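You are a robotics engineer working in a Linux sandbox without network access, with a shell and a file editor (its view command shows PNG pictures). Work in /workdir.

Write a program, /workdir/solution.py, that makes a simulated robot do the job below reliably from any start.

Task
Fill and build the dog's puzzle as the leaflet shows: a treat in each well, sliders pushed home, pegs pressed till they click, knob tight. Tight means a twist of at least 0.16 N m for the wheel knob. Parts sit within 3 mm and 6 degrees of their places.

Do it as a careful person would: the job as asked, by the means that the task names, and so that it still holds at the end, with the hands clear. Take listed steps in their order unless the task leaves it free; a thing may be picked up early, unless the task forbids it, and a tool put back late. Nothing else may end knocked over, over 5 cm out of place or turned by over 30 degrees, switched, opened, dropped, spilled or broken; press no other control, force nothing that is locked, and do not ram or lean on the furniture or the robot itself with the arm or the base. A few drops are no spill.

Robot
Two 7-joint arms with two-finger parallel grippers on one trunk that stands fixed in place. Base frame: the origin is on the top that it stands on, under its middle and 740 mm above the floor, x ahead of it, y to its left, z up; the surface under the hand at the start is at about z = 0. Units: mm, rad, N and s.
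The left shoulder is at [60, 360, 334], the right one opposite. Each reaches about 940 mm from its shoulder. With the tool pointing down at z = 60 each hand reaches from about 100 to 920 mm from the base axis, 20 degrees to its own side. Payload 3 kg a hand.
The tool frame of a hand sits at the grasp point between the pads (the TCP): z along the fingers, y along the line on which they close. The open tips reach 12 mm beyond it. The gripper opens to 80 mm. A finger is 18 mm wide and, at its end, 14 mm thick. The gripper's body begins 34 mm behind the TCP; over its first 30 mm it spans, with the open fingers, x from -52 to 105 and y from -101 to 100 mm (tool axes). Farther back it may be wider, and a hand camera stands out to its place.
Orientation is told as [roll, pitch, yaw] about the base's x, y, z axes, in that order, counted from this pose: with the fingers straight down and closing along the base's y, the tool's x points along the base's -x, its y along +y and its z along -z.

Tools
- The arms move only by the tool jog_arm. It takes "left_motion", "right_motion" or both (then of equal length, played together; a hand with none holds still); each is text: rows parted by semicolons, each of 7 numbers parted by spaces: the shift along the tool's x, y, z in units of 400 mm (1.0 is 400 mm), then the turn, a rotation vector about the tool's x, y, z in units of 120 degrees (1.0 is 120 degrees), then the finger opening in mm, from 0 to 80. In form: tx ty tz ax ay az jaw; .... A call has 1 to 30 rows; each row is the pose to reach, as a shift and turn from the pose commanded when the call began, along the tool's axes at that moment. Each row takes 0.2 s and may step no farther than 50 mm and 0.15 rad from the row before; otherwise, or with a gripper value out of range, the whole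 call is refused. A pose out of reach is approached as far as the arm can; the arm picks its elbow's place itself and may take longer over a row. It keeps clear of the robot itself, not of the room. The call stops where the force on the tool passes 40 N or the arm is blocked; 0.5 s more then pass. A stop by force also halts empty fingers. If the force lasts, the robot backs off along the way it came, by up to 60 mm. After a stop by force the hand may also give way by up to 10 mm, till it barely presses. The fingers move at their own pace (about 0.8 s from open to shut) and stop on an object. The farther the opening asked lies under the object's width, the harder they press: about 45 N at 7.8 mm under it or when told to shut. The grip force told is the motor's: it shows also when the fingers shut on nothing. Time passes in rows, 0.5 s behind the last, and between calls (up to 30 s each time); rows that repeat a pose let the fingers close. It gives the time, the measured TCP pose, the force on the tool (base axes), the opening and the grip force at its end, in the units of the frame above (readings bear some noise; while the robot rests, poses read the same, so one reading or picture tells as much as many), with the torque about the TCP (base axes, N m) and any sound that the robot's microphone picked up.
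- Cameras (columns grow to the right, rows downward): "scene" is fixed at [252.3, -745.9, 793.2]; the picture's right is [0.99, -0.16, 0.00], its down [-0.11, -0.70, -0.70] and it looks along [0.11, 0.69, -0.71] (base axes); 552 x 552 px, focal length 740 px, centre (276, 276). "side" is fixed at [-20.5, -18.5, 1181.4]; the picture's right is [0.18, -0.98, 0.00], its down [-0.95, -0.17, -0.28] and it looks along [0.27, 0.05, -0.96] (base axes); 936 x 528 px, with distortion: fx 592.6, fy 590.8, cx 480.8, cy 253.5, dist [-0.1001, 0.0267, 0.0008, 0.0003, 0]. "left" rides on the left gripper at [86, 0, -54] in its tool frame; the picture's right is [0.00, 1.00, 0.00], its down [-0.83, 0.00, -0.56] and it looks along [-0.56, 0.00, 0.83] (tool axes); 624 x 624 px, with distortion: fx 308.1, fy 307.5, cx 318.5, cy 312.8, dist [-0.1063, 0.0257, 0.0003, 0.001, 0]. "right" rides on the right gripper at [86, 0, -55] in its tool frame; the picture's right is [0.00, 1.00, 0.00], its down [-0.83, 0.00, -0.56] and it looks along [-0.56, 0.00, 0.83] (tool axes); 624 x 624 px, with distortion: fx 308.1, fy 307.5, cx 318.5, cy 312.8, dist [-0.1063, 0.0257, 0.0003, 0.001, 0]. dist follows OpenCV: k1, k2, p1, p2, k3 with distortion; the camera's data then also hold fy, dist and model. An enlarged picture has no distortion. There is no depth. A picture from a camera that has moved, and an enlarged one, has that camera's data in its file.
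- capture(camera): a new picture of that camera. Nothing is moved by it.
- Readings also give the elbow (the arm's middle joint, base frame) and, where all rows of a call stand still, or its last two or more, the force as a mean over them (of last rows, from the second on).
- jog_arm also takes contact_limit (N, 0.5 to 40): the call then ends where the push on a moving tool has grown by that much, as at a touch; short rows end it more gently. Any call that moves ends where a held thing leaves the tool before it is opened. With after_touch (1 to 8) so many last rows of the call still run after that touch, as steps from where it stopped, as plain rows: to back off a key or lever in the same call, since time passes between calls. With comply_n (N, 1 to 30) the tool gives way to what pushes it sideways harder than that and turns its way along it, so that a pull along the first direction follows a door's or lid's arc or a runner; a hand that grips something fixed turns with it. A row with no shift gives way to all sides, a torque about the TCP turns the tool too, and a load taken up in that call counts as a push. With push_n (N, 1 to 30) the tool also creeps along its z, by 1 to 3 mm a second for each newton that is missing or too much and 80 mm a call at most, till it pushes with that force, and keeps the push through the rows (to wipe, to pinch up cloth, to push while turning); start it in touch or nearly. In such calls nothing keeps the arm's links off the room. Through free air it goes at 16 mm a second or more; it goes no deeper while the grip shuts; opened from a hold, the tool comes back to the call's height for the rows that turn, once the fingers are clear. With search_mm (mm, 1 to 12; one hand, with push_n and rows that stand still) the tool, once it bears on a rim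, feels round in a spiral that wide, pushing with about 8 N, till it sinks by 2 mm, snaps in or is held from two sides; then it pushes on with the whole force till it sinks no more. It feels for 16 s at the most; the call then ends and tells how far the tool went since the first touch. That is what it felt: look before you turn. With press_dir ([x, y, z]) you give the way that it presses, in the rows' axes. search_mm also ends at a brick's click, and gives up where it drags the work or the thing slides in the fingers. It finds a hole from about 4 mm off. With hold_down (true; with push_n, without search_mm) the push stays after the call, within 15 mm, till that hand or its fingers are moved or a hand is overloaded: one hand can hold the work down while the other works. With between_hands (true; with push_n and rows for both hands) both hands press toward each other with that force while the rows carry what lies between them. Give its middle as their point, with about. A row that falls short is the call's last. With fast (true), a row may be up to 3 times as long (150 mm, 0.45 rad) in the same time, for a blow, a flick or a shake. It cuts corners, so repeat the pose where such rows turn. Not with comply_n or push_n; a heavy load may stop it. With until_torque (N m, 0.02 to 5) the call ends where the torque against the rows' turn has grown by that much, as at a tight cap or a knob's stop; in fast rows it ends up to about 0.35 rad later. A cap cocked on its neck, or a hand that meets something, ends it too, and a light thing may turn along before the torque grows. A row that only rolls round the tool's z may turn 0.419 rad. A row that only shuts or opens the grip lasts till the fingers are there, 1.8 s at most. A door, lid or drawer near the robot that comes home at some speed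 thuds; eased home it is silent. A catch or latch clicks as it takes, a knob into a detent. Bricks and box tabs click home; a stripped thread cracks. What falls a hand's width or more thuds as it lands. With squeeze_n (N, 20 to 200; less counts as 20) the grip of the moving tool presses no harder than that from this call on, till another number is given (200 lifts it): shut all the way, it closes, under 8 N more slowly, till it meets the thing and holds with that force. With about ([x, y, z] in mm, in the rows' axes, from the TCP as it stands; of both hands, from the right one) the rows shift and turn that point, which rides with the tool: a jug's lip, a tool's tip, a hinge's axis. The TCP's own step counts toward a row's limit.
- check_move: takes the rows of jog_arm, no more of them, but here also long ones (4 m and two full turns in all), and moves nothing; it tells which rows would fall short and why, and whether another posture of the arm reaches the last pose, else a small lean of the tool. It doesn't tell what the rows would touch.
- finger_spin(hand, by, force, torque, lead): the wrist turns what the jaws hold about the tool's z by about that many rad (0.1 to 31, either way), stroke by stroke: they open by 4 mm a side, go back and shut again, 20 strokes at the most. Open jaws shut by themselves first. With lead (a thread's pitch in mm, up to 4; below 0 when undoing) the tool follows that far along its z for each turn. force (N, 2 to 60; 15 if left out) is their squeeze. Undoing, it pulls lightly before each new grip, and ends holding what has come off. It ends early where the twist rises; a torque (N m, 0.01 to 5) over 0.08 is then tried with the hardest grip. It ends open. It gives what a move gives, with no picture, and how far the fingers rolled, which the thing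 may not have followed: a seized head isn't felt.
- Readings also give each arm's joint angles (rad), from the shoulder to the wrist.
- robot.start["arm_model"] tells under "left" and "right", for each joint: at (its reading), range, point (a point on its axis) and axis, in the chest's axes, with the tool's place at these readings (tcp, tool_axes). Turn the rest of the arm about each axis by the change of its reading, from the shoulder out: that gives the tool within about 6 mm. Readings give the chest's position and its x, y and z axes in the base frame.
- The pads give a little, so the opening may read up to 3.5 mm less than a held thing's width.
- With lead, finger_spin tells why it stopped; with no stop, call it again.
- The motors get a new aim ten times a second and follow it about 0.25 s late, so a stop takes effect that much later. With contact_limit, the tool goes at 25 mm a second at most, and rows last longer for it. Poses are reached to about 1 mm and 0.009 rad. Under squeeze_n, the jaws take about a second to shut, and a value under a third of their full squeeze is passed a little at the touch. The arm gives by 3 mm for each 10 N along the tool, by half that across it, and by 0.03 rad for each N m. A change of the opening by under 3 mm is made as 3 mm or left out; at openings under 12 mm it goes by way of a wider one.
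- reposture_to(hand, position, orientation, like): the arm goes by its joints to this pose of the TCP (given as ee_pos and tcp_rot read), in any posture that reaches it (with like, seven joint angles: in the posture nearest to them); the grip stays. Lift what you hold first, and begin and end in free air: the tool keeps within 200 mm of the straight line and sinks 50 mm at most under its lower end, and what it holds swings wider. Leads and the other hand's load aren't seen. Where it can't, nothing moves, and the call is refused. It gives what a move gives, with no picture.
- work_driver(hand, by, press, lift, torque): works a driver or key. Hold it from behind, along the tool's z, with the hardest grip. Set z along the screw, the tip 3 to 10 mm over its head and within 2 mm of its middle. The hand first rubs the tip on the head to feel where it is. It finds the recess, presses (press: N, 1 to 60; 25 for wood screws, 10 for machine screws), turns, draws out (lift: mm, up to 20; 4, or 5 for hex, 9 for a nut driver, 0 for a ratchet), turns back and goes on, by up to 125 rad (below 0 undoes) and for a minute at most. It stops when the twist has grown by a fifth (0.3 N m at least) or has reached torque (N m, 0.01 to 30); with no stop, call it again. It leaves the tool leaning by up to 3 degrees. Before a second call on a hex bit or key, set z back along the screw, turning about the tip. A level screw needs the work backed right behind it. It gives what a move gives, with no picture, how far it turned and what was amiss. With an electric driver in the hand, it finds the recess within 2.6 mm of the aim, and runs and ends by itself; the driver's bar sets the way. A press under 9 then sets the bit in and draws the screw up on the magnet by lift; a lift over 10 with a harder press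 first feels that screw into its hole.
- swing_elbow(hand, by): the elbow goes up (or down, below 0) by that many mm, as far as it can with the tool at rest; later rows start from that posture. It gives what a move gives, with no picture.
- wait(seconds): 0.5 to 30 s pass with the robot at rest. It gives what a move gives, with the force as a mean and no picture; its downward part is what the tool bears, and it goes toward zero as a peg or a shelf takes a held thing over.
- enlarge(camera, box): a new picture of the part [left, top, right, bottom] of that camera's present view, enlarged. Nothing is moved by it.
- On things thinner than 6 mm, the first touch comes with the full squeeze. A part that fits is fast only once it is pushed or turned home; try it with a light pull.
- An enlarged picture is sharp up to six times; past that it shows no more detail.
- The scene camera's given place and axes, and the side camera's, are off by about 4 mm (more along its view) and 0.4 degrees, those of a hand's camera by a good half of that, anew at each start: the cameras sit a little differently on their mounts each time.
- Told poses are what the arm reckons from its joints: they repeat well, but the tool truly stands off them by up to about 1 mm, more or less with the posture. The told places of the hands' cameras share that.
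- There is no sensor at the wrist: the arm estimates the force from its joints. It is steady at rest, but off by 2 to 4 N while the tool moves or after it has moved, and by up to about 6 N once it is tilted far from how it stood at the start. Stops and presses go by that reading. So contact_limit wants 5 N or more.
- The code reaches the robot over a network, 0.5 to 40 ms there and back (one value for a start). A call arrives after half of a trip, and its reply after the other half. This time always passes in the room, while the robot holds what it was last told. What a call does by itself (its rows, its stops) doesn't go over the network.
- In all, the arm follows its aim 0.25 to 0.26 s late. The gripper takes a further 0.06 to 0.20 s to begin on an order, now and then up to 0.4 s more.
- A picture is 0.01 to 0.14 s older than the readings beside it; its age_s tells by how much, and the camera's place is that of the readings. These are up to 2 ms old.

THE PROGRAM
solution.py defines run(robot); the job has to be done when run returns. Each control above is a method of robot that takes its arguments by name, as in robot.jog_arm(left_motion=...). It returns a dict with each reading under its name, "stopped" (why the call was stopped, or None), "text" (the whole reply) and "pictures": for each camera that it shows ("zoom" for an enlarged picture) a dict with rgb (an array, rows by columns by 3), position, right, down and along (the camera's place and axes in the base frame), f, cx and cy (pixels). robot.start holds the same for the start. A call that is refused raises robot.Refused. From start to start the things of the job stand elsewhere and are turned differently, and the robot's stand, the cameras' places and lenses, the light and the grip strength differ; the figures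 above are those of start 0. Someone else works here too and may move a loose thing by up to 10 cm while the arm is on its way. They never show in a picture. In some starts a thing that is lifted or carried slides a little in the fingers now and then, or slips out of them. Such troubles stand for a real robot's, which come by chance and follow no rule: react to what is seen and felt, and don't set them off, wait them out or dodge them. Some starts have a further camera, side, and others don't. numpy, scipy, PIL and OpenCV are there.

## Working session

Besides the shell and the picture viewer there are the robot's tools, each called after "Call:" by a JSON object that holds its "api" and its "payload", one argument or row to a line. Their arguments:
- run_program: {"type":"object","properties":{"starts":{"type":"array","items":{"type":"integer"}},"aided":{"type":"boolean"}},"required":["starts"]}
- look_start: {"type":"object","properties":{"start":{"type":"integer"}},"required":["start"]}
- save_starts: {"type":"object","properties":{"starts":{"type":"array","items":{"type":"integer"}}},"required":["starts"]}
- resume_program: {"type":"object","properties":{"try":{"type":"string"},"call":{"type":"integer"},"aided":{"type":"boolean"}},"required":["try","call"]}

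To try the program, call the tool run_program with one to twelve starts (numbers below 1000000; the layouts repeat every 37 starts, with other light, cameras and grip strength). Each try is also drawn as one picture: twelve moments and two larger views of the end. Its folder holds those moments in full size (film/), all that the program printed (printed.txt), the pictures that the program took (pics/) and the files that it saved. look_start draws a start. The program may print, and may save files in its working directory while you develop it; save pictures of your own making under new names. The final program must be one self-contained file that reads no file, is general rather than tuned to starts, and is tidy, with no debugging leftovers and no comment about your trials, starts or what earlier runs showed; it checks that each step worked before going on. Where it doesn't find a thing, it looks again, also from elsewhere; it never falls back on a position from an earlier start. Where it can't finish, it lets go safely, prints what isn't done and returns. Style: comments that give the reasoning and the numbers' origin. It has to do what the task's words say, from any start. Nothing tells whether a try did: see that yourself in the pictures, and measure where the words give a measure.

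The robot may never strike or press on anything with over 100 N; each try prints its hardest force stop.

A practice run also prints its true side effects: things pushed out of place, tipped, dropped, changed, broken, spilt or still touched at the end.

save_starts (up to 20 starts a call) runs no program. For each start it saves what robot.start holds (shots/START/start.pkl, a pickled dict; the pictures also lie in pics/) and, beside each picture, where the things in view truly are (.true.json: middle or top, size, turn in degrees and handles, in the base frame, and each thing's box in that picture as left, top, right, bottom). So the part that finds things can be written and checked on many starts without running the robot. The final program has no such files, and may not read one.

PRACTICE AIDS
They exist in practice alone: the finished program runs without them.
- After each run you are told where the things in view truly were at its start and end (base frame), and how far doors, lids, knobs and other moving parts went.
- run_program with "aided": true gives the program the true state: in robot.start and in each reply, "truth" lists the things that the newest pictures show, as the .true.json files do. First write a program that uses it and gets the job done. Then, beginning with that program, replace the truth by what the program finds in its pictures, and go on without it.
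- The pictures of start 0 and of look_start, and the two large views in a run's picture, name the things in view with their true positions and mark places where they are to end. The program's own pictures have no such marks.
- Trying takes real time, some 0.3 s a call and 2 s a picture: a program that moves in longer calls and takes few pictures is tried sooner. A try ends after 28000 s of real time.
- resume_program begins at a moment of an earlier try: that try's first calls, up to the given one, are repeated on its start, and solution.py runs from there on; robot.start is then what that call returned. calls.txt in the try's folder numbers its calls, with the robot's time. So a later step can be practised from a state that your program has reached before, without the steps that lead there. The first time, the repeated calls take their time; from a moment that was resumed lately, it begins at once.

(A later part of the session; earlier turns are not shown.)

```bash
cd /workdir; cat src/h_plan.py
```

```text
# ---------------------------------------------------------------------------------------------
# The hand, and choosing how it takes and puts a thing
# ---------------------------------------------------------------------------------------------

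def spread(low, high):
    """Values 6 mm apart at most, so that not even the post slips between a hand's points."""
    return np.linspace(low, high, math.ceil((high - low) / 6) + 1)


# Points on the gripper (tool axes), from its stated span and the heights at which it meets the
# table when leaning: palm, flanks, the box on its back, the camera with its stem, the wrist.
HAND_BODY = np.vstack([
    box(spread(-22, 22), spread(-101, 101), (-34,)),
    box((-28, 28), spread(-101, 101), (-48,)),
    box((-32, 32), spread(-101, 101)[::2], (-64, -100)),
    box(spread(-52, -32), spread(-50, 50), (-48,)),
    box((-52,), spread(-50, 50)[::2], (-64, -100)),
    box(spread(34, 70), (-9, 0, 9), (-68,)),
    *(box((x,), spread(-21, 21), (z,)) for x, z in
      ((73, -68), (79, -64), (85, -60), (91, -56), (98, -52), (105, -62), (112, -75))),
    *(circle(0, 0, z, radius)[0] for z, radius in ((-130, 55), (-180, 62), (-240, 62))),
])


def finger_points(width, opening):
    """Points all over where the fingers pass between this width and this opening."""
    ys = spread(width / 2, opening / 2 + 14)
    side = np.vstack([box(spread(-9, 9), ys, (12,)), box((-9, 9), ys, (6, 0, -9)),
                      *(box(spread(-11, 11), ys + out, (z,)) for z, out in ((-16, 7), (-25, 12)))])
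    return np.vstack([side, side * [1, -1, 1]])


class Hand(Arm):
    """An arm with its camera and what it holds."""

    def __init__(self, link, name):
        super().__init__(link, name)
        self.side = np.sign(self.chain.shoulder[1])
        self.seat = self.wood = None  # the camera's place on the tool, and its tone for the table
        self.load = None  # a Thing in the tool's frame
        self.width = 0.0  # of the load, where it is gripped
        self.parked = False

    @property
    def tool(self):
        return Pose(self.position, self.axes)

    @property
    def carried(self):
        return self.load.carried_by(self.tool)

    @property
    def eye(self):
        return self.tool.to_base(self.seat)

    def covers(self):
        return self.carried.bodies() if self.load else []

    def play(self, poses, touching=False, **options):
        reply = super().play(poses, touching, **options)
        if self.load and (self.gap < 5 or "left the tool" in reply["text"]):
            name, self.load = self.load.kind.name, None
            raise Trouble(f"the {name} slipped out of the fingers")
        return reply

    def spin(self, angle, torque):
        """Turns the knob along its thread. Gives the angle turned, and whether it got stiff."""
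        reply = self.call("finger_spin", by=angle, force=15, torque=torque,
                          lead=math.copysign(KNOB_PITCH, angle))
        self.jaw = min(80, self.gap)
        rolled = re.search(r"fingers rolled: (-?[\d.]+)", reply["text"])
        return float(rolled[1]) if rolled else 0.0, "twist" in (reply["stopped"] or "")

    def developed(self, picture):
        view = View(picture, self.tool, self.gap, self.seat)
        view.labels = label_materials(view, self.wood)
        return view

    def look(self, gauge=False):
        """A picture. One of the table, with the fingers wide open, can also gauge the camera."""
        picture = self.link.call("capture", camera=self.name)["pictures"][self.name]
        self.track()  # what is seen counts from the measured pose, and so must the next move
        if gauge:
            self.seat = camera_seat(View(picture, self.tool, self.gap))
            self.wood = wood_tone(View(picture, self.tool, self.gap, self.seat))
        return self.developed(picture)

    def zoom(self, view, point, shape):
        """An enlarged picture round a point of a view just taken, with room for a shape."""
        size = min(view.free.shape)
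        reach = np.linalg.norm(shape.hull, axis=1).max() + 18
        half = int(np.clip(reach * view.scale(point), size / 12, size / 2))  # sharp up to 6 times
        u, v = np.clip(view.project(point), half, size - half).astype(int).tolist()
        reply = self.link.call("enlarge", camera=self.name,
                               box=[u - half, v - half, u + half, v + half])
        return self.developed(reply["pictures"]["zoom"])


MARGINS = (2, 4, 8, 15)  # sideways room round the hand; things are located to about 1 mm
MARGIN_COSTS = np.array([1.5, 0.6, 0.2, 0.0])[:, None]


class Relief:
    """The height of whatever stands at each millimetre of the table, widened by each margin."""

    def __init__(self, bodies):
        heights = np.zeros([int(count * CELL) for count in MAP.shape[:2]], np.uint8)
        for body in sorted(bodies, key=lambda body: body[:, 2].max()):
            outline = cv2.convexHull(np.rint(body[:, 1::-1] - CORNER[::-1]).astype(np.int32))
            cv2.fillConvexPoly(heights, outline, min(math.ceil(body[:, 2].max() - 0.1), 255))
        self.maps = []
        for growth in np.diff([0, *MARGINS]):
            disc = cv2.getStructuringElement(cv2.MORPH_ELLIPSE, (2 * int(growth) + 1,) * 2)
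            heights = cv2.dilate(heights, disc)
            self.maps.append(heights)

    def lowest(self, positions, axes, points):
        """For each margin and tool pose, the TCP height at which these points would touch."""
        offsets = np.einsum("nij,mj->inm", axes, points, optimize=True)
        rows, columns = (np.clip(offsets[k] + positions[:, k, None] - CORNER[k] + 0.5, 0, size - 1)
                         .astype(np.int32) for k, size in enumerate(self.maps[0].shape))
        return np.array([(heights[rows, columns] - offsets[2]).max(1) for heights in self.maps])


@dataclass
class Stance:
    """A hand's pose at the work. It gets there straight down from a height, with a first look."""
    hand: Hand
    tool: Pose
    hover: float
    width: float
    roll: float  # the last joint's angle
    cost: float
    onward: tuple = ()  # poses that the hand has to reach from there

    @property
    def above(self):
        return Pose(np.array([*self.tool.middle[:2], self.hover]), self.tool.axes)

    @property
    def effort(self):
        """A small charge for the time to get there, which also keeps a plan from wavering."""
        turned = abs(self.roll - self.hand.joints[6])
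        return 0.5 if self.hand.parked else 0.1 * turned + 0.15 * (not self.is_near())

    def is_near(self):
        """Whether the hand is above it already, within 15 mm and 0.15 rad."""
        return (apart(self.hand.position, self.tool.middle) < 15
                and abs(self.hand.position[2] - self.hover) < 30
                and angle_between(self.hand.axes, self.tool.axes) < 0.15)


def handiest(stances):
    return min(stances, key=lambda stance: stance.cost + stance.effort, default=None)


@dataclass
class Goal:
    """Where a thing is to be let go."""
    foot: np.ndarray
    yaw: float = None  # None for any
    tilt: float = 0.0
    heading: float = None  # of the axis of a thing that lies; None for any
    slack: float = 0.5  # how much higher it may be let go
    slop: float = 0.0  # how far askew (rad) it may be let go
    give: float = 0.06  # how much more, should it have turned in the fingers
    leans: tuple = (-0.9, 1.1)


@dataclass
class Plan:
    """How a thing is taken, for its goal or for a stopover."""
    cost: float
    grip: Stance
    stop: Goal = None
    square: bool = True  # whether the pads meet it squarely, at a width that is known


APPROACH, RELEASE = 10.0, 7.0  # how much wider than the thing the fingers stand open
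YAWS = np.radians(np.arange(0, 360, 15))
# Past these leans the camera or the box on the gripper's back would touch the table first.
GRIP_LEANS = np.radians([0, 15, 30, 42, 50, 55, -15, -28])


class Planner:
    """Weighs the ways to move one thing: with room, little lean and joints off their limits."""

    def __init__(self, scene, hands, refused, without):
        self.scene, self.hands, self.refused = scene, hands, refused
        self.relief = Relief(scene.bodies(without))

    def stances(self, hand, positions, axes, width, opening, slack, load=None):
        """Stances for the tool poses that work, each raised by up to its slack; else None."""
        positions, axes = np.array(positions, float), np.array(axes)
        lowest = np.maximum(
            self.relief.lowest(positions, axes, finger_points(width, opening)) + 1.4,
            self.relief.lowest(positions, axes, HAND_BODY) + 2 + np.array(MARGINS)[:, None] / 4)
        rises = np.maximum(0, lowest - positions[:, 2])
        costs = np.where(rises <= slack, MARGIN_COSTS + 0.1 * rises, np.inf)
        positions[:, 2] += np.take_along_axis(rises, costs.argmin(0)[None], 0)[0]
        # From 60 mm up the work lies in the middle of the picture, clear of the fingers.
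        hovers = np.maximum(positions[:, 2] + 60, np.minimum(lowest[2], 120) + 15)
        if load:
            hanging = self.relief.lowest(positions, axes, np.vstack(load.bodies())[::4])
            hovers = np.maximum(hovers, hanging[-1] + 15)
        found = [None] * len(positions)
        chosen = np.flatnonzero(np.isfinite(costs.min(0)))
        if len(chosen):
            above = np.column_stack([positions[chosen, :2], hovers[chosen]])
            joints, margins = hand.chain.solve(np.vstack([positions[chosen], above]),
                                               np.tile(axes[chosen], (2, 1, 1)))
            strains = hand.chain.strain(joints).reshape(2, -1).max(0)
            margins = margins.reshape(2, -1).min(0)
            for k, roll, margin, strain in zip(chosen, joints[:, 6], margins, strains):
                tool = Pose(positions[k], axes[k])
                if margin > 0.06 and not self.was_refused(hand, tool):
                    cost = (costs[:, k].min() + abs(yaw_and_lean(axes[k])[1])
                            + 4 * max(0, 0.3 - margin) + 1.5 * strain)
                    found[k] = Stance(hand, tool, hovers[k], width, roll, cost)
        return found

    def was_refused(self, hand, tool):
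        return any(old.hand is hand and apart(old.tool.middle, tool.middle) < 25
                   and np.trace(old.tool.axes.T @ tool.axes) > 2.9  # within 0.3 rad
                   for old in self.refused)

    def grips(self, thing):
        """All ways to grip a thing square to its axis, the best first."""
        kind, pose = thing.kind, thing.pose
        axis, height = pose.axes[:, 2], kind.grip
        if len(kind.widths) > 1:
            lines = [([heading(line)], width) for line, width in zip(pose.axes.T, kind.widths)
                     if abs(line[2]) < 0.1]
        else:
            upright = abs(axis[2]) > 0.99
            lines = [(YAWS[:12] if upright else [heading(np.cross(UP, axis))], kind.widths[0])]
        if axis[2] < -0.9:  # on its head
            axis, height = -axis, min(height, 14)
        contact = pose.middle + (height - kind.shape.height / 2) * axis
        found = []
        for headings, width in lines:
            axes = np.array([attitude(line + quarter, lean) for line in headings
                             for quarter in (-math.pi / 2, math.pi / 2) for lean in GRIP_LEANS])
            # The pads bear 6 mm from their tips. Where a corner would reach farther towards
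            # the thing's foot, onto a disc or a shoulder, the grip moves up by as much.
            reach = -6 * axes[:, :, 2] @ axis + 9 * abs(axes[:, :, 0] @ axis)
            positions = contact - 6 * axes[:, :, 2] + np.maximum(0, reach - 6)[:, None] * axis
            tips = positions[:, 2] + 12 * axes[:, 2, 2] - 9 * abs(axes[:, 2, 0])
            slack = np.maximum(0, contact[2] - 3 - tips)
            for hand in self.hands:
                found += filter(None, self.stances(hand, positions, axes, width, width + APPROACH,
                                                   slack))
        for stance in found:
            stance.cost += stance.effort
        return sorted(found, key=lambda stance: stance.cost)

    def puts(self, hand, load, width, goal, eased=False):
        """All ways to let go of a load at the goal. The hand's lean sets the load's tilt.

        Grips are chosen by the strict terms, so the eased ones leave room for how they turn out.
        """
        axis = load.pose.axes[:, 2]
        slant = math.atan2(-axis[0], -axis[2])  # from upright, with the fingers straight down
        give, leans = goal.give * eased, np.array(goal.leans) * (1 + 0.1 * eased)
        ways = {(wrap(tilt - slant), np.clip(wrap(tilt - slant) + askew, *leans))
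                for tilt in (goal.tilt, -goal.tilt) for askew in (0, -give, give)}
        found = []
        for wanted, lean in sorted(ways):
            if abs(wanted - lean) > goal.slop + give + 1e-6:
                continue
            yaws = YAWS
            if goal.yaw is not None:
                own = heading(attitude(0, lean) @ load.pose.axes[:, 0])
                yaws = goal.yaw - own + np.arange(0, 6.2, load.kind.period)
            elif goal.heading is not None:
                yaws = [goal.heading - heading(attitude(0, lean) @ axis)]
            axes = [attitude(yaw, lean) for yaw in yaws]
            positions = [load.kind.resting(goal.foot, tool @ load.pose.axes, goal.foot[2]).middle
                         - tool @ load.pose.middle for tool in axes]
            for stance in filter(None, self.stances(hand, positions, axes, width, width + RELEASE,
                                                    goal.slack + eased, load)):
                stance.cost += 3 * abs(wanted - lean)
                found.append(stance)
        return found

    def pairs(self, thing, grips, goal, every=False):
        """Grips and puts that go together, as (cost, grip, put, load), the best first."""
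        found, known, bound = [], {}, math.inf
        for grip in grips:
            if grip.cost > bound and not every:
                break
            load = Thing(thing.kind, thing.pose.seen_from(grip.tool))
            key = (grip.hand.name, *load.pose.middle.round(), *load.pose.axes[:, 2].round(2),
                   *(load.pose.axes[:, 0].round(2) if thing.kind.period else ()))
            if key not in known:
                known[key] = self.puts(grip.hand, load, grip.width, goal)
            for put in known[key]:
                found.append((grip.cost + put.cost + 0.05 * abs(put.roll - grip.roll), grip, put,
                              load))
                bound = min(bound, found[-1][0])
        return sorted(found, key=lambda pair: pair[0])

    def spots(self, kind, near):
        """Free places on the table to put a thing down between two grips, the best first."""
        free = (self.relief.maps[0][::int(CELL), ::int(CELL)] == 0) & (self.scene.table > 0)
        room = cv2.distanceTransform(free.astype(np.uint8), cv2.DIST_L2, 5) * CELL
        room -= kind.shape.radius
        costs = np.linalg.norm(MAP - near * [1, 1, 0], axis=2) - 5 * np.minimum(room, 80)
        for hand in self.hands:  # both hands should reach it, fingers down
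            radius = np.linalg.norm((MAP - hand.chain.shoulder)[..., :2], axis=2)
            costs += 3 * np.maximum(0, abs(radius - 550) - 190)
        costs += 3 * np.maximum(0, 250 - MAP[..., 0])  # nearer in, the mast cramps the arms
        costs[(room < 25) | (MAP[..., 0] < 150)] = np.inf
        for _ in range(12):
            if np.isinf(costs.min()):
                return
            place = MAP[np.unravel_index(costs.argmin(), costs.shape)]
            yield place
            costs[np.linalg.norm(MAP - place, axis=2) < 70] = np.inf

    def stopovers(self, kind, tilt, near):
        """Goals on the table: upright, where the kind stands safely, or lying if it lies now."""
        for place in self.spots(kind, near):
            goal = Goal(place + 0.5 * UP, slack=3, slop=0.1, give=0.1, leans=(-0.5, 0.9))
            if kind.name != "peg":
                # A treat tips back onto its foot from 53 degrees, a cone from 40.
                yield replace(goal, slop={TREAT: 0.6, CONE: 0.4}.get(kind.shape, goal.slop))
            if kind.name == "peg" or (tilt > 1.3 and kind.lying):
                yield replace(goal, tilt=kind.lying, leans=(-0.5, 0.95))

    def plan(self, thing, goal, direct_only=False):
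        """The best plan to bring a thing to the goal, or None.

        Where no grip serves both ends, the thing is first put down where one does, turned as
        needed and within reach of the other hand.
        """
        grips = self.grips(thing)
        direct = self.pairs(thing, grips, goal)
        best = Plan(*direct[0][:2]) if direct else None
        if direct_only or not grips or (best and best.cost < 3.5):
            return best
        kind, nearer, tried = thing.kind, None, 0
        for stop in self.stopovers(kind, thing.pose.tilt, (thing.pose.middle + goal.foot) / 2):
            headings = set()
            for cost, grip, put, load in self.pairs(thing, grips, stop, every=stop.tilt > 0):
                axes = put.tool.axes @ load.pose.axes
                direction = round(heading(axes[:, 2]) / 0.26) if stop.tilt else 0
                if direction in headings or (best and cost + 1.5 > best.cost):
                    continue
                headings.add(direction)
                axes = axes if stop.tilt else turn_z(heading(axes[:, 0]))
                onward = self.plan(Thing(kind, kind.resting(stop.foot, axes, 0)), goal, True)
                aimed = replace(stop, heading=heading(axes[:, 2])) if stop.tilt else stop
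                if onward and (not best or cost + onward.cost + 1.5 < best.cost):
                    best = Plan(cost + onward.cost + 1.5, grip, aimed)
                elif not nearer and stop.tilt < thing.pose.tilt - 0.5:
                    nearer = Plan(cost, grip, aimed)  # a thing on its head takes two stopovers
            tried += bool(best)
            if tried >= 2:
                break
        return best or nearer

    def rescue(self, thing):
        """The plan to pinch a hemmed-in thing any way round and set it down in the open."""
        middle = np.array([*thing.pose.middle[:2], thing.foot + 15])  # tips 3 mm off the floor
        low = np.vstack([body[body[:, 2] < middle[2] + 10] for body in thing.bodies()]) - middle
        grips = []
        for yaw in YAWS + heading(thing.pose.axes[:, 2]):
            along, across = (low @ turn_z(yaw)).T[:2]
            # The pinch is safest where the two pads first touch at points that face each other.
            one, other = (along[abs(across - end) < 0.7] for end in (across.min(), across.max()))
            skew = max(0, one.min() - other.max(), other.min() - one.max())
            # The pads are 18 mm wide, so they still hold when set 5 mm to one side.
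            offsets = box((0, -5, 5), ((across.min() + across.max()) / 2,), (0,))
            for hand in self.hands:
                found = self.stances(hand, middle + offsets @ turn_z(-yaw), [attitude(yaw)] * 3,
                                     np.ptp(across), np.ptp(across) + APPROACH, 1.0)
                grips += [replace(stance, cost=stance.cost + stance.effort + skew / 8 + 0.3 * off)
                          for stance, off in zip(found, (0, 1, 1)) if stance]
        grips.sort(key=lambda stance: stance.cost)
        for place in self.spots(thing.kind, thing.pose.middle):
            stop = Goal(place + 0.5 * UP, slack=3, slop=math.pi, leans=(0, 0))
            for cost, grip, _, _ in self.pairs(thing, grips, stop):
                return Plan(cost, grip, stop, square=False)
        return None
```

```bash
cd /workdir; cat src/i_worker.py
```

```text
# ---------------------------------------------------------------------------------------------
# Looking round, travelling, taking and setting down
# ---------------------------------------------------------------------------------------------

# TCP x, y (for the left hand), z and lean for looking over the table. A lean of 0.6 points the
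# camera straight down. The first sees a whole half; the others see behind and between things.
LOOKOUTS = [(540, 370, 420, 0.45), (470, 600, 340, 0.5), (420, 0, 360, 0.35),
            (330, 620, 260, 0.75), (600, 150, 340, 0.3), (400, 60, 300, 0.75)]
# Heights to travel at, and insets (see Arm.corners). The knob's top is at 89, the leaflet's at 245.
AIRWAYS = [(0, 0), (90, 0), (130, 0), (180, 0), (130, 0.4), (260, 0), (260, 0.4), (330, 0.8)]
SURE, LIKELY = 0.45, 0.3  # a part in plain view scores over 0.5, a look-alike up to 0.4
GUARD = 8.0  # N; the force reading is off by up to 4 N while the tool moves


class Worker:
    """Both hands, what they have seen, and the moves that every step is made of."""

    def __init__(self, robot):
        self.link = Link(robot)
        self.hands = [Hand(self.link, name) for name in ("left", "right")]
        self.active = self.hands[0]  # one hand works at a time, while the other is parked
        self.scene = Scene()
        self.refused = []  # stances that turned out not to work

    def planner(self, *without):
        return Planner(self.scene, self.hands, self.refused, without)

    # Travelling

    def ways(self, hand, goal, lowest):
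        """The corners of the ways that clear everything, the lowest first, or of the least bad."""
        if self.scene.board is None:
            yield hand.corners(goal, AIRWAYS[-1][0], 0)
            return
        relief = Relief(self.scene.bodies())
        points = [HAND_BODY, finger_points(0, max(hand.gap, 40))]
        points = np.vstack(points + ([np.vstack(hand.load.bodies())[::4]] if hand.load else []))
        if apart(hand.aim, goal.middle) > 150:  # things may have been moved into a long way
            lowest = max(lowest, 130)
        best, least = None, math.inf
        for height, inset in dict.fromkeys((max(z, lowest), inset) for z, inset in AIRWAYS):
            corners = hand.corners(goal, height, inset)
            positions, axes = map(np.array, zip(*hand.route(corners, 0.15)))
            # Fast rows cut corners, so the way needs more headroom than its ends have.
            ends = np.minimum(*(np.linalg.norm(positions - end, axis=1)
                                for end in (hand.aim, goal.middle)))
            lack = relief.lowest(positions, axes, points)[1] + np.minimum(ends / 3, 15)
            fault = max(0, (lack - positions[:, 2]).max())
            fault += 30 * (hand.chain.solve(positions[::3], axes[::3])[1].min() < 0)
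            if fault < least:
                best, least = corners, fault
            if not fault:
                yield corners
        if least:
            yield best

    def course(self, hand, goal, jaw, lowest, then):
        """Rows to the goal, and whether the robot can run them and go on to the poses after."""
        for corners in self.ways(hand, goal, lowest):
            poses = [(*pose, jaw) for pose in hand.route(corners, 0.7)]
            if not hand.falls_short(poses + [(pose.middle, pose.axes, jaw) for pose in then]):
                return poses, True
        return poses, False

    def fly(self, hand, goal, jaw=None, lowest=0, then=(), insist=False):
        """Goes to a pose through free air. Tells whether the robot can."""
        hand.raise_elbow()
        jaw = hand.jaw if jaw is None else jaw
        poses, possible = self.course(hand, goal, jaw, lowest, then)
        leaving = apart(hand.aim, goal.middle) > 100
        if (hand.twist > 0.7 and not possible) or (hand.twist > 1.5 and leaving):
            self.rise(hand, 200)
            hand.untwist()
            hand.parked = False
            poses, possible = self.course(hand, goal, jaw, lowest, then)
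        if possible or insist:
            hand.parked = False
            stopped = hand.play(poses, fast=True)["stopped"]
            if stopped and not insist:
                raise Trouble(f"the {hand.name} hand was stopped on its way: {stopped}")
        return possible

    def park(self, hand):
        """Out to its own side and above the leaflet, clear of the other arm."""
        if not hand.parked:
            goal = Pose(*hand.pose_at((420, 0.9 * hand.side, 350, 0, 0)))
            self.fly(hand, goal, lowest=200, insist=True)
            hand.parked = np.linalg.norm(hand.position - goal.middle) < 100

    def travel(self, hand, goal, jaw=None, lowest=0, then=()):
        self.park(self.hands[hand is self.hands[0]])
        self.active = hand
        return self.fly(hand, goal, jaw, lowest, then)

    def approach(self, stance, jaw=None):
        """Goes to the height above a stance. One that doesn't get there isn't tried again."""
        self.refused.append(stance)
        if not self.travel(stance.hand, stance.above, jaw, then=[stance.tool, *stance.onward]):
            return False
        self.refused.pop()
        return True

    def home_in(self, choose, look, jaw=None):
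        """Goes above the chosen stance, looks and chooses anew, till the hand is above it already.

        Gives that stance, or None when there is none to choose.
        """
        looker = None
        for _ in range(30):
            stance = choose()
            if stance is None or (stance.hand is looker and stance.is_near()):
                return stance
            if self.approach(stance, jaw):
                looker = stance.hand if look(stance.hand) else None
                if not looker:
                    self.refused.append(stance)
        return None

    def rise(self, hand, height):
        if hand.aim[2] < height:
            hand.go([*hand.aim[:2], height], step=35)

    def lower(self, stance, clear):
        """Comes straight down into a stance, feeling its way below the clear height.

        Gives how far above it the hand stays. Guarded rows run at 25 mm/s, so with the arm's
        lag and give a touch ends below 35 N.
        """
        hand, tool = stance.hand, stance.tool
        poses = hand.straight([*tool.middle[:2], hand.aim[2]], tool.axes)
        clear = np.clip(clear, tool.middle[2] + 5, hand.aim[2])
        heights = np.linspace(hand.aim[2], clear, math.ceil((hand.aim[2] - clear) / 25) + 1)
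        poses += [(np.array([*tool.middle[:2], z]), tool.axes, hand.jaw) for z in heights[1:]]
        if hand.play(poses)["stopped"] or OUT_OF_REACH == hand.go(
                tool.middle, tool.axes, step=5, touching=True, contact_limit=GUARD)["stopped"]:
            self.refused.append(stance)
            raise Trouble(f"the {hand.name} hand can't come down there")
        return hand.position[2] - tool.middle[2]

    # Looking

    def lookout(self, hand, number, shift=0.0):
        x, y, z, lean = LOOKOUTS[number]
        goal = Pose(np.array([x - shift, hand.side * y, z]), attitude(0, lean))
        return self.travel(hand, goal, 80, lowest=min(z, 330))

    def viewpoint(self, point, unlike=()):
        """Brings a camera to look steeply down on a point, from close by and from a new side."""
        axes = [attitude(yaw, lean) for yaw in YAWS for lean in (0.3, 0.6)]

        def choose():
            planner, places = self.planner(), [point + 25 * UP] * len(axes)
            return handiest(
                stance for hand in self.hands
                for stance in filter(None, planner.stances(hand, places, axes, 0, 50, 80))
                if all(apart(stance.above.to_base(hand.seat), eye) > 60 for eye in unlike))

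        if not self.home_in(choose, lambda hand: True, jaw=50):
            raise Trouble("no hand gets a close view")
        return self.active

    def over_board(self, hand):
        """200 mm above the board a camera sees all of it."""
        away = self.scene.board.middle - hand.chain.shoulder
        radius = np.clip(math.hypot(*away[:2]), 380, 720)
        for shy in (0, 30, 60):  # a radius nearer the middle of the reach, should the arm balk
            goal = hand.pose_at((radius + np.sign(550 - radius) * shy, heading(away), 200, 0, 0))
            if self.travel(hand, Pose(*goal), None if hand.load else 80, lowest=200):
                break

    def get_bearings(self, attempt):
        """Gauges both cameras and finds the table, the board, the obstacles and the parts."""
        views = []
        for hand, number in zip([*self.hands, self.hands[1]], (0, 0, 2)):
            if not self.lookout(hand, number, shift=25.0 * (attempt % 4)):
                raise Trouble(f"the {hand.name} hand doesn't get a view of the table")
            views.append(hand.look(gauge=number == 0))
        self.scene.find_table(views)
        self.scene.find_board(views)
        self.scene.find_fixtures(views)
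        self.take_stock(self.active, views[-1])
        for hand in self.hands[::-1]:
            for number in (0, 1):
                if self.lookout(hand, number):
                    self.take_stock(hand, hand.look())

    def take_stock(self, hand, view, on_board=False, least=SURE):
        """Forgets what is gone from a view, and looks closely at what may be a missing part."""
        scene = self.scene
        scene.forget_gone(view)
        if on_board:
            scene.note_fallen_treats(view)
        for kind in KINDS.values():
            places = scene.sightings(view, kind, on_board) if scene.missing(kind) > 0 else []
            for place in places[:scene.missing(kind) + 2]:
                if scene.missing(kind) > 0:
                    thing = locate(hand.zoom(view, place, kind.shape), kind, place,
                                   scene.floors(place), least)
                    if thing and not scene.twin(thing):
                        scene.loose.append(thing)

    def search(self, kind, thorough):
        """Looks from more and more places, and on the board too, till one more such part shows."""
        missing = self.scene.missing(kind)

        def shows_one(hand, least=SURE):
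            self.take_stock(hand, hand.look(), True, least)
            return self.scene.missing(kind) < missing

        if shows_one(self.active):
            return
        self.over_board(self.active)
        with contextlib.suppress(Trouble):  # were it moved, its parts would pass for loose ones
            self.see_board(self.active)
        if shows_one(self.active):
            return
        rounds = [((0, 2, 1), SURE), ((3, 4, 5), SURE), ((0, 2), LIKELY)]
        for numbers, least in rounds if thorough else rounds[:1]:
            for hand in sorted(self.hands, key=lambda hand: hand.parked):
                if any(self.lookout(hand, number) and shows_one(hand, least) for number in numbers):
                    return

    def see_board(self, hand):
        """Measures the board with this hand's camera, which cancels most of the arm's error.

        Gives the view, or None if the hand had to go up to find the board again. A good fit
        scores about 0.8; a weak one counts only if it confirms what is known.
        """
        scene, view = self.scene, hand.look()
        board, score = scene.fit_board([view], scene.board, hand.covers())
        change = board.seen_from(scene.board)
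        confirms = np.linalg.norm(change.middle) < 2.5 and abs(change.yaw) < 0.02
        if score > (0.35 if confirms else 0.5):
            scene.board = board
            return view
        self.over_board(hand)
        scene.find_board([hand.look()], hand.covers())
        return None

    def see_load(self, hand, view):
        """Measures how the load sits, as it can slide and turn. Tells whether it was seen."""
        thing, y = hand.carried, hand.axes[:, 1]
        shape, zoom = thing.kind.shape, hand.zoom(view, thing.pose.middle, thing.kind.shape)
        # A treat is soft: it shows as thin as the fingers stand apart.
        squash = np.eye(3) - (shape is TREAT) * (1 - hand.gap / hand.width) * np.outer(y, y)
        before = Pose(thing.pose.middle, squash @ thing.pose.axes)
        sight = unit(before.middle - view.camera.middle)
        across = shifts(2 * np.cross(y, sight), 0.4 * y)
        pose, score = fit([zoom], shape, before, across, (3, 1.5))
        # Its depth and tilt hardly show, so they are changed only for a plainly better fit.
        deep = across + shifts(3 * sight)
        free = deep + swings(0.1 * y)
        trials = [(pose, deep), (pose, free)]
        if np.linalg.norm(pose.middle - before.middle) > 1.5 or score < 0.5:
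            trials += [(before.moved(np.r_[-slide * UP, swing * y]), free)
                       for slide, swing in ((5, 0), (0, 0.3), (0, -0.3))]
        for start, freedom in trials:
            trial = fit([zoom], shape, start, freedom, (5, 1.5))
            pose, score = trial if trial[1] > score + 0.04 else (pose, score)
        if score > 0.25:
            axes = Rotation.from_matrix(np.linalg.solve(squash, pose.axes)).as_matrix()
            hand.load = Thing(thing.kind, Pose(pose.middle, axes).seen_from(hand.tool))
        return score > 0.25

    def see_again(self, hand, thing):
        view = hand.look()
        self.take_stock(hand, view)
        if thing in self.scene.loose:
            self.scene.loose.remove(thing)
            place = thing.pose.middle
            seen = locate(hand.zoom(view, place, thing.kind.shape), thing.kind, place,
                          self.scene.floors(place), LIKELY, thing.pose)
            if seen and not self.scene.twin(seen):
                thing.pose = seen.pose
                self.scene.loose.append(thing)
                return
        raise Trouble(f"the {thing.kind.name} is no longer where it was seen")

    # Taking and setting down

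    def take(self, thing, goal):
        """Picks a thing up for a goal. Gives the hand, and the stopover if one is needed."""
        looker = None  # the hand that has just had a close look at the thing
        for _ in range(30):
            planner = self.planner(thing)
            plan = planner.plan(thing, goal) or planner.rescue(thing)
            if not plan:
                if looker:
                    break
                looker = self.viewpoint(thing.pose.middle)
            elif plan.grip.hand is not looker or not plan.grip.is_near():
                if not self.approach(plan.grip, min(80, plan.grip.width + APPROACH)):
                    continue
                looker = plan.grip.hand
            else:
                self.grip(plan, thing)
                return looker, plan.stop
            self.see_again(looker, thing)
        raise Trouble(f"no hand can take the {thing.kind.name} where it lies")

    def grip(self, plan, thing):
        stance, hand, name = plan.grip, plan.grip.hand, thing.kind.name
        hand.jaw = min(80, stance.width + APPROACH)
        short = self.lower(stance, thing.top + 20)
        self.scene.loose.remove(thing)
        if short > 2:
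            self.refused.append(stance)
            raise Trouble(f"the fingers met something on their way down to the {name}")
        # A treat is food: it gets the lightest squeeze that there is.
        hand.go(jaw=0, touching=True, squeeze_n=20 if name == "treat" else 40)
        gap = hand.gap
        hand.width = max(gap, stance.width)
        # The pads give by up to 3.5 mm; any other opening means a miss or a wrong hold.
        if not (-4 < gap - stance.width < 1.5 if plan.square else gap > 10):
            self.let_go(hand, stance.hover)
            raise Trouble(f"the fingers stopped at {gap:.0f} mm, not on the {name}")
        middle = hand.tool.to_own(thing.pose.middle) * [1, 0, 1]  # closing has centred it
        hand.load = Thing(thing.kind, Pose(middle, stance.tool.axes.T @ thing.pose.axes))
        self.rise(hand, stance.hover + 10)

    def bring(self, hand, goal_now, on_board):
        """Carries the load to above its goal and gives the stance to put it there."""
        name = hand.load.kind.name

        def choose():
            planner, terms = self.planner(), (hand, hand.load, hand.width, goal_now())
            return handiest(planner.puts(*terms) or planner.puts(*terms, eased=True))

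        def look(_hand):
            view = self.see_board(hand) if on_board else hand.look()
            if view and not self.see_load(hand, view) and on_board:
                raise Misfit(f"the {name} is not made out between the fingers")
            return view

        put = self.home_in(choose, look)
        if not put:
            raise Misfit(f"the {name} can't be put there as it is held")
        return put

    def let_go(self, hand, hover):
        hand.load = None
        hand.go(jaw=min(80, hand.width + RELEASE), touching=True)
        self.rise(hand, hover)

    def set_down(self, hand, planned=None):
        """Puts the load on the table: at its planned stopover, else wherever and however it can."""
        kind = hand.load.kind
        stops = list(self.planner().stopovers(kind, math.pi, hand.position))
        stops += [replace(stop, slack=15, slop=math.pi, leans=(0, 0)) for stop in stops]
        for stop in filter(None, [planned, *stops]):
            with contextlib.suppress(Misfit):
                put = self.bring(hand, lambda stop=stop: stop, on_board=False)
                break
        else:
            raise Trouble(f"there is no place to set the {kind.name} down")
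        self.lower(put, put.tool.middle[2] + 15)
        pose = hand.carried.pose
        axes = pose.axes if stop.tilt else turn_z(pose.yaw if kind.period else 0)
        self.let_go(hand, put.hover)
        thing = Thing(kind, kind.resting(pose.middle, axes, 0))
        self.scene.loose.append(thing)
        self.see_again(hand, thing)
        return thing

    def recover(self):
        """After trouble, frees the hand at work and lifts it straight up out of harm's way."""
        hand = self.active
        hand.track()
        if not hand.load and hand.gap > hand.jaw + 5:
            hand.go(jaw=min(80, hand.gap + RELEASE), touching=True)
        self.rise(hand, 160)
```

```bash
cd /workdir; cat src/j_job.py
```

```text
# ---------------------------------------------------------------------------------------------
# The leaflet's steps
# ---------------------------------------------------------------------------------------------

TRIES = 12
KNOB_TORQUE = 0.25  # N m: the 0.16 asked for, and half as much again for the reading's error
KNOB_RUN = 2 * math.pi * 8 / KNOB_PITCH  # rad, from the thread's start down to the collar
HANDLE = 12.8  # from a slider's middle to the end of its handle


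class Job(Worker):
    """Does the leaflet's steps and checks each of them."""

    def __init__(self, robot):
        super().__init__(robot)
        self.mishaps = (Trouble, robot.Refused, np.linalg.LinAlgError, cv2.error)
        self.fast = set()  # the places whose parts were felt to go on, in or under something
        self.screwed = 0.0  # how far the knob has been turned on its thread
        self.done, self.doubtful = set(), set()

    # Putting a part in

    def goal(self, place):
        board, shape = self.scene.board, place.kind.shape
        goal = Goal(board.to_base(place.entry), board.yaw if place.kind.period else None)
        if shape is TREAT:
            # The fingers don't fit into a well, so a treat is let go in the well's mouth, or
            # between the lips of a channel, and falls the rest.
            goal.slack, goal.give = BOARD_TOP + 6 - WELL_FLOOR, 0.25
        elif shape is PEG:
            goal.slack = 1.5
        elif shape is KNOB:  # the wrist has to turn it about its own axis
            goal.leans, goal.slop, goal.give = (0, 0), 0.04, 0.02
        return goal

    def fetch(self, place):
        """Gives a hand that holds the place's part in a way that suits the place."""
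        if self.active.load:
            return self.active
        kind, goal = place.kind, self.goal(place)
        things = [thing for thing in self.scene.loose if thing.kind is kind]
        if not things:
            raise Trouble(f"no {kind.name} is to be seen")
        plans = [self.planner(thing).plan(thing, goal, direct_only=True) for thing in things]
        thing = things[np.argmin([plan.cost if plan else math.inf for plan in plans])]
        for _ in range(4):
            hand, stop = self.take(thing, goal)
            if stop is None:
                return hand
            thing = self.set_down(hand, stop)
        raise Trouble(f"the {kind.name} can't be turned the right way")

    def insert(self, hand, place, attempt):
        put = self.bring(hand, lambda: self.goal(place), on_board=True)
        shape, seat = place.kind.shape, put.tool.middle[2]
        if shape is KNOB and np.linalg.norm(hand.load.pose.middle[:2]) > 2.5:
            raise Misfit("the knob sits too far off the wrist's axis")
        short = self.lower(put, seat + max(0, place.rim - hand.load.carried_by(put.tool).foot) + 4)
        # Where a part has met the rim, a light push in a spiral finds the way in. That would
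        # dent a treat, and it can turn the wheel, which therefore gets a new look first.
        if short > 1.5 and shape is not TREAT and (shape is not WHEEL or attempt):
            hand.go(hold=1, push_n=8, search_mm=3.5, press_dir=(hand.aim_axes.T @ -UP).tolist())
            short = hand.position[2] - seat
        if short > (1.2 if shape is TREAT else 2.0):  # a treat that touches the rim would tumble
            raise Trouble(f"the {place.kind.name} stays {short:.1f} mm above its seat")
        self.scene.placed[place.name], hand.load = place.thing(place.entry), None
        if shape is KNOB:  # half a turn makes the thread take before the fingers let go
            hand.go(hold=1, push_n=6)
            self.screwed = hand.spin(math.pi, KNOB_TORQUE)[0]
        elif shape in (WHEEL, COLLAR):
            self.fast.add(place.name)
        self.let_go(hand, put.hover)

    # Checking a part

    def stands_proud(self, place):
        """Whether a peg or the knob has yet to go down; its height is open till then."""
        return self.scene.placed[place.name].foot > place.home[2] + 1

    def likeliest(self, place, view):
        """The part's pose by colour, along what freedom it has in its place; None if not found."""
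        pose, kind = self.scene.placed[place.name].pose, place.kind
        twists, materials = [np.zeros(6)], kind.materials
        points = kind.shape.rings[-1] * [0.75, 0.75, 1]
        if kind.shape is WHEEL:  # the board and a treat show through its window
            twists = [np.r_[0, 0, 0, 0.05 * step * UP] for step in range(-63, 63)]
            points = 0.8 * WHEEL.window + 0.2 * WHEEL.window.mean(0)
            materials = ("teal", *SHADED_TREAT)
        elif kind.shape is SLIDER:
            twists = [np.r_[0, y - pose.middle[1], 0, 0, 0, 0] for y in range(-70, 64, 2)]
            points = 0.85 * SLIDER.hull[::8]
        poses = [pose.moved(twist).carried_by(self.scene.board) for twist in twists]
        shares = share(view, np.array([pose.to_base(points) for pose in poses]), *materials)
        best = np.argmax(shares - 0.001 * np.abs(twists) @ [1, 1, 1, WINDOW, WINDOW, WINDOW])
        return poses[best] if shares[best] > 0.3 else None

    def inspect(self, place, hand, view, covers):
        """The part's pose in the board's frame, if this view shows it in its place."""
        scene, shape = self.scene, place.kind.shape
        believed = scene.placed[place.name].pose
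        if shape is TREAT:
            return believed if scene.shows_treat(view, place) else None
        start = self.likeliest(place, view)
        if not start:
            return None
        freedom = shifts(2 * X_AXIS, 2 * Y_AXIS) + (swings(0.1 * UP) if place.kind.period else [])
        pose, score = fit([hand.zoom(view, start.middle, shape)], shape, start, freedom, (5, 2),
                          covers, above=BOARD_TOP + 0.5)
        pose = pose.seen_from(scene.board)
        # A part that sits too high also seems shifted, by half as much, to a slanting camera.
        off = np.linalg.norm((pose.middle - believed.middle)[:1 if shape is SLIDER else 2])
        return pose if score > 0.3 and off < (6 if self.stands_proud(place) else 2.5) else None

    def measure(self, place):
        """The part's pose in the board's frame, or None if two clear views don't show it there."""
        scene, shape = self.scene, place.kind.shape
        thing = scene.placed[place.name]
        face = thing.pose.to_base(WHEEL.window if shape is WHEEL else 0.75 * shape.rings[-1])
        hand, eyes, misses = self.active, [], 0
        while misses < 2:
            if len(eyes) > 5:
                raise Trouble(f"the {place.name} is hidden from all sides")
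            middle = scene.board.to_base(face.mean(0))
            sight = hand.eye - middle
            if eyes or not np.linalg.norm(sight[:2]) < sight[2] < 280:
                hand = self.viewpoint(middle, eyes)
            eyes.append(hand.eye)
            view, covers = self.see_board(hand), scene.higher_than(thing.top)
            if view and view.shows(scene.board.to_base(face), covers) > 0.7:
                pose = self.inspect(place, hand, view, covers)
                if pose:
                    return pose
                misses += 1
        return None

    def check(self, place):
        """The part's pose in the board's frame. One that isn't there has to be searched for,
        unless it is held fast: to pull at that would lift the board."""
        pose = self.measure(place)
        self.doubtful.discard(place.name)
        if not pose and place.name not in self.fast:
            del self.scene.placed[place.name]
            raise Trouble(f"the {place.name} is not seen in its place")
        if not pose:
            self.doubtful.add(place.name)
        return pose or self.scene.placed[place.name].pose

    # Bringing a part home

    def reach_with_fingers(self, place, ways):
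        """Brings shut fingers above the start of the best of the straight ways over a part.

        ways() gives the TCP's starts, its ends and the tool's axes, where the board now is.
        """
        def choose():
            planner, (*ends, axes) = self.planner(self.scene.placed[place.name]), ways()
            pairs = [pair for hand in self.hands for pair in
                     zip(*(planner.stances(hand, row, axes, 0, 0, 0.5) for row in ends))]
            return handiest(replace(start, cost=max(start.cost, end.cost), onward=(end.tool,))
                            for start, end in pairs if start and end)

        stance = self.home_in(choose, self.see_board, jaw=0)
        if not stance:
            raise Trouble(f"no hand reaches the {place.name}")
        return stance, stance.onward[0].middle

    def push_home(self, place, seen):
        """Pushes a slider by its handle from behind, which leaves it free to follow its rails."""
        x, tips = place.home[0], BOARD_TOP + 14.5  # over the lips, and 12 mm down the handle

        def ways():
            board = self.scene.board
            axes = np.array([attitude(board.yaw + quarter * math.pi / 2, lean)
                             for quarter in range(4) for lean in GRIP_LEANS[[0, 1, 2, 3, 6]]])
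            pads = np.einsum("nij,mj->nmi", axes, box((-9, 9), (-14, 14), spread(-9, 12)))
            heights = tips - pads[..., 2].min(1)
            bearing = pads[..., 2] + heights[:, None] < BOARD_TOP + SLIDER.height
            lead = np.where(bearing, pads @ board.axes[:, 1], -np.inf).max(1)
            return *(board.to_base(np.column_stack([0 * lead + x, y - HANDLE - lead, heights]))
                     for y in (seen.middle[1] - 5, SLIDER_HOME)), axes

        start, end = self.reach_with_fingers(place, ways)
        hand, forward = start.hand, self.scene.board.axes[:, 1]
        if self.lower(start, start.tool.middle[2] + 18) > 2:
            raise Trouble(f"the fingers met something behind the {place.name}")
        self.fast.add(place.name)
        # The board itself slides at 8 N, so the last stretch is slow and ends at a touch.
        if apart(start.tool.middle, end) > 8:
            hand.go(end - 4 * forward, step=5, touching=True, contact_limit=GUARD)
        hand.go(end + 1.2 * forward, step=1, touching=True, contact_limit=5)
        reached = SLIDER_HOME + min(0, (hand.position - end) @ forward)
        self.scene.placed[place.name] = place.thing((x, reached, BOARD_TOP))
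        hand.go(hand.aim - 5 * forward)
        self.rise(hand, start.hover)

    def press_home(self, place):
        """Presses a peg on its top till it clicks."""
        def ways():
            leans = np.tile(GRIP_LEANS[:3], len(YAWS))
            axes = np.array([attitude(YAWS[k // 3], lean) for k, lean in enumerate(leans)])
            tips = np.array([[-9.0 * (lean > 0), 0, 12] for lean in leans])  # what touches first
            top = self.scene.board.to_base(place.entry + PEG.height * UP)
            start = top - np.einsum("nij,nj->ni", axes, tips)
            return start + 2 * UP, start - 6 * UP, axes

        start, end = self.reach_with_fingers(place, ways)
        hand = start.hand
        if self.lower(start, start.tool.middle[2] + 12) > 2:
            raise Trouble(f"the {place.name} stands too high to be in its hole")
        # The arm gives 3 mm for 10 N, so each deeper aim adds 10 N, up to the 40 N stop.
        for depth in (2.5, 5, 8, 11):
            reply = hand.go(end - depth * UP, step=1.5, touching=True)
            clicked = "snap" in reply["text"]
            if clicked or reply["stopped"]:
                break
        # A peg that is down, without the click being heard now, has clicked before.
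        if clicked or hand.position[2] < end[2] + 2:
            self.scene.placed[place.name] = place.thing(place.home)
        if clicked:
            self.fast.add(place.name)
        self.rise(hand, start.hover)

    def regrip(self, place, foot):
        """Brings open fingers straight down past the knob, round a part that is on the post."""
        stack = [thing for thing in self.scene.placed.values()
                 if apart(thing.pose.middle, POST) < 5 and thing.foot > place.home[2] - 1]

        def choose():
            grips = self.planner(*stack).grips(place.thing(foot).carried_by(self.scene.board))
            return next((grip for grip in grips if grip.tool.axes[2, 2] < -0.999), None)

        grip = self.home_in(choose, self.see_board, jaw=2 * KNOB.radius + APPROACH)
        if not grip:
            raise Trouble(f"no hand reaches the {place.name} from straight above")
        if self.lower(grip, POST_TOP + 35) > 2:
            raise Trouble(f"the fingers met something beside the {place.name}")
        grip.hand.width = 2 * KNOB.radius + 2
        return grip

    def turn_wheel(self, place, seen):
        grip = self.regrip(place, place.home)
        hand = grip.hand
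        hand.go(jaw=0, touching=True, squeeze_n=20)
        hand.go(axes=turn_z(-seen.yaw) @ hand.aim_axes, touching=True)
        self.let_go(hand, grip.hover)

    def tighten(self, place):
        """Screws the knob down its thread till the twist rises.

        One that gets stiff before half of its run sits askew, and one that never does has not
        taken the thread: either is taken off again.
        """
        grip = self.regrip(place, np.mean([place.home, place.entry], 0))
        hand, stiff = grip.hand, False
        hand.go(touching=True, squeeze_n=200)  # the last turn needs the hardest grip
        while not stiff and self.screwed < 1.5 * KNOB_RUN:
            rolled, stiff = hand.spin(31.0, KNOB_TORQUE)
            self.screwed += rolled if stiff else max(rolled, math.pi)
        if stiff and self.screwed > KNOB_RUN / 2:
            self.scene.placed[place.name] = place.thing(place.home)
            self.fast.add(place.name)
            self.let_go(hand, grip.hover)
            return
        for _ in range(4):
            self.screwed = max(0.0, self.screwed - abs(hand.spin(-31.0, 2 * KNOB_TORQUE)[0]))
            if hand.gap < grip.width + 1:  # undoing ends with the fingers shut on what came off
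                knob = self.scene.placed.pop(place.name).carried_by(self.scene.board)
                hand.load, hand.jaw = Thing(knob.kind, knob.pose.seen_from(hand.tool)), 0.0
                raise Misfit("the knob did not run down its thread")
        raise Trouble("the knob neither gets tight nor comes off")

    def correction(self, place, seen):
        """What a part that is on the board still needs, or None."""
        shape = place.kind.shape
        if shape is SLIDER and seen.middle[1] < SLIDER_HOME - 1.8:  # the camera errs by 1 mm
            return lambda: self.push_home(place, seen)
        if shape is WHEEL and abs(seen.yaw) > 0.05:  # half of the 6 degrees allowed
            return lambda: self.turn_wheel(place, seen)
        if self.stands_proud(place):
            return lambda: self.press_home(place) if shape is PEG else self.tighten(place)
        return None

    # The whole job

    def fill(self, place, attempt):
        """One step of the leaflet, taken up wherever an earlier attempt left it."""
        scene, kind = self.scene, place.kind
        if place.name not in scene.placed and not self.active.load:
            at_hand = any(thing.kind is kind for thing in scene.loose)
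            if not at_hand or (attempt and scene.missing(kind) > 0):  # one may have been dropped
                self.search(kind, thorough=not at_hand)
        if place.name not in scene.placed:
            self.insert(self.fetch(place), place, attempt)
        for _ in range(3):
            correction = self.correction(place, self.check(place))
            if not correction:
                return
            correction()
        raise Trouble(f"the {place.name} is not home yet")

    def persist(self, what, step):
        """Runs a step till it works, and tells if it did. Each new attempt looks anew."""
        for attempt in range(TRIES):
            if attempt % 4 == 0:  # what the arms refuse depends on the posture they come from
                self.refused.clear()
            try:
                step(attempt)
                return True
            except self.mishaps as trouble:
                print(f"{what}: {trouble}")
                self.tidy_up(unload=isinstance(trouble, Misfit) or attempt % 3 == 2)
        return False

    def tidy_up(self, unload):
        for _ in range(3):
            try:
                self.recover()
                if unload and self.active.load:
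                    self.set_down(self.active)
                return
            except self.mishaps as trouble:
                print(trouble)

    def work(self):
        """Goes through the leaflet, then looks once more at all that can still be seen."""
        if not self.persist("looking round", self.get_bearings):
            return
        in_sight = [place for place in PLACES if place.kind.shape not in (TREAT, COLLAR)]
        for place in PLACES + in_sight:
            self.done.discard(place.name)
            if self.persist(place.name, lambda attempt, place=place: self.fill(place, attempt)):
                self.done.add(place.name)
            elif place.name not in self.fast:  # the later steps would shut a gap in
                return

    def withdraw(self):
        self.tidy_up(unload=True)
        for hand in sorted(self.hands, key=lambda hand: hand is not self.active):
            with contextlib.suppress(*self.mishaps):
                self.park(hand)

    def report(self):
        left = [place.name for place in PLACES if place.name not in self.done]
        print("Not done: " + ", ".join(left) if left else "The puzzle is filled and built.")
        if self.doubtful:
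            print("Felt to go home, but not seen there: " + ", ".join(sorted(self.doubtful)))


def run(robot):
    job = Job(robot)
    try:
        job.work()
    finally:
        job.withdraw()
        job.report()
```

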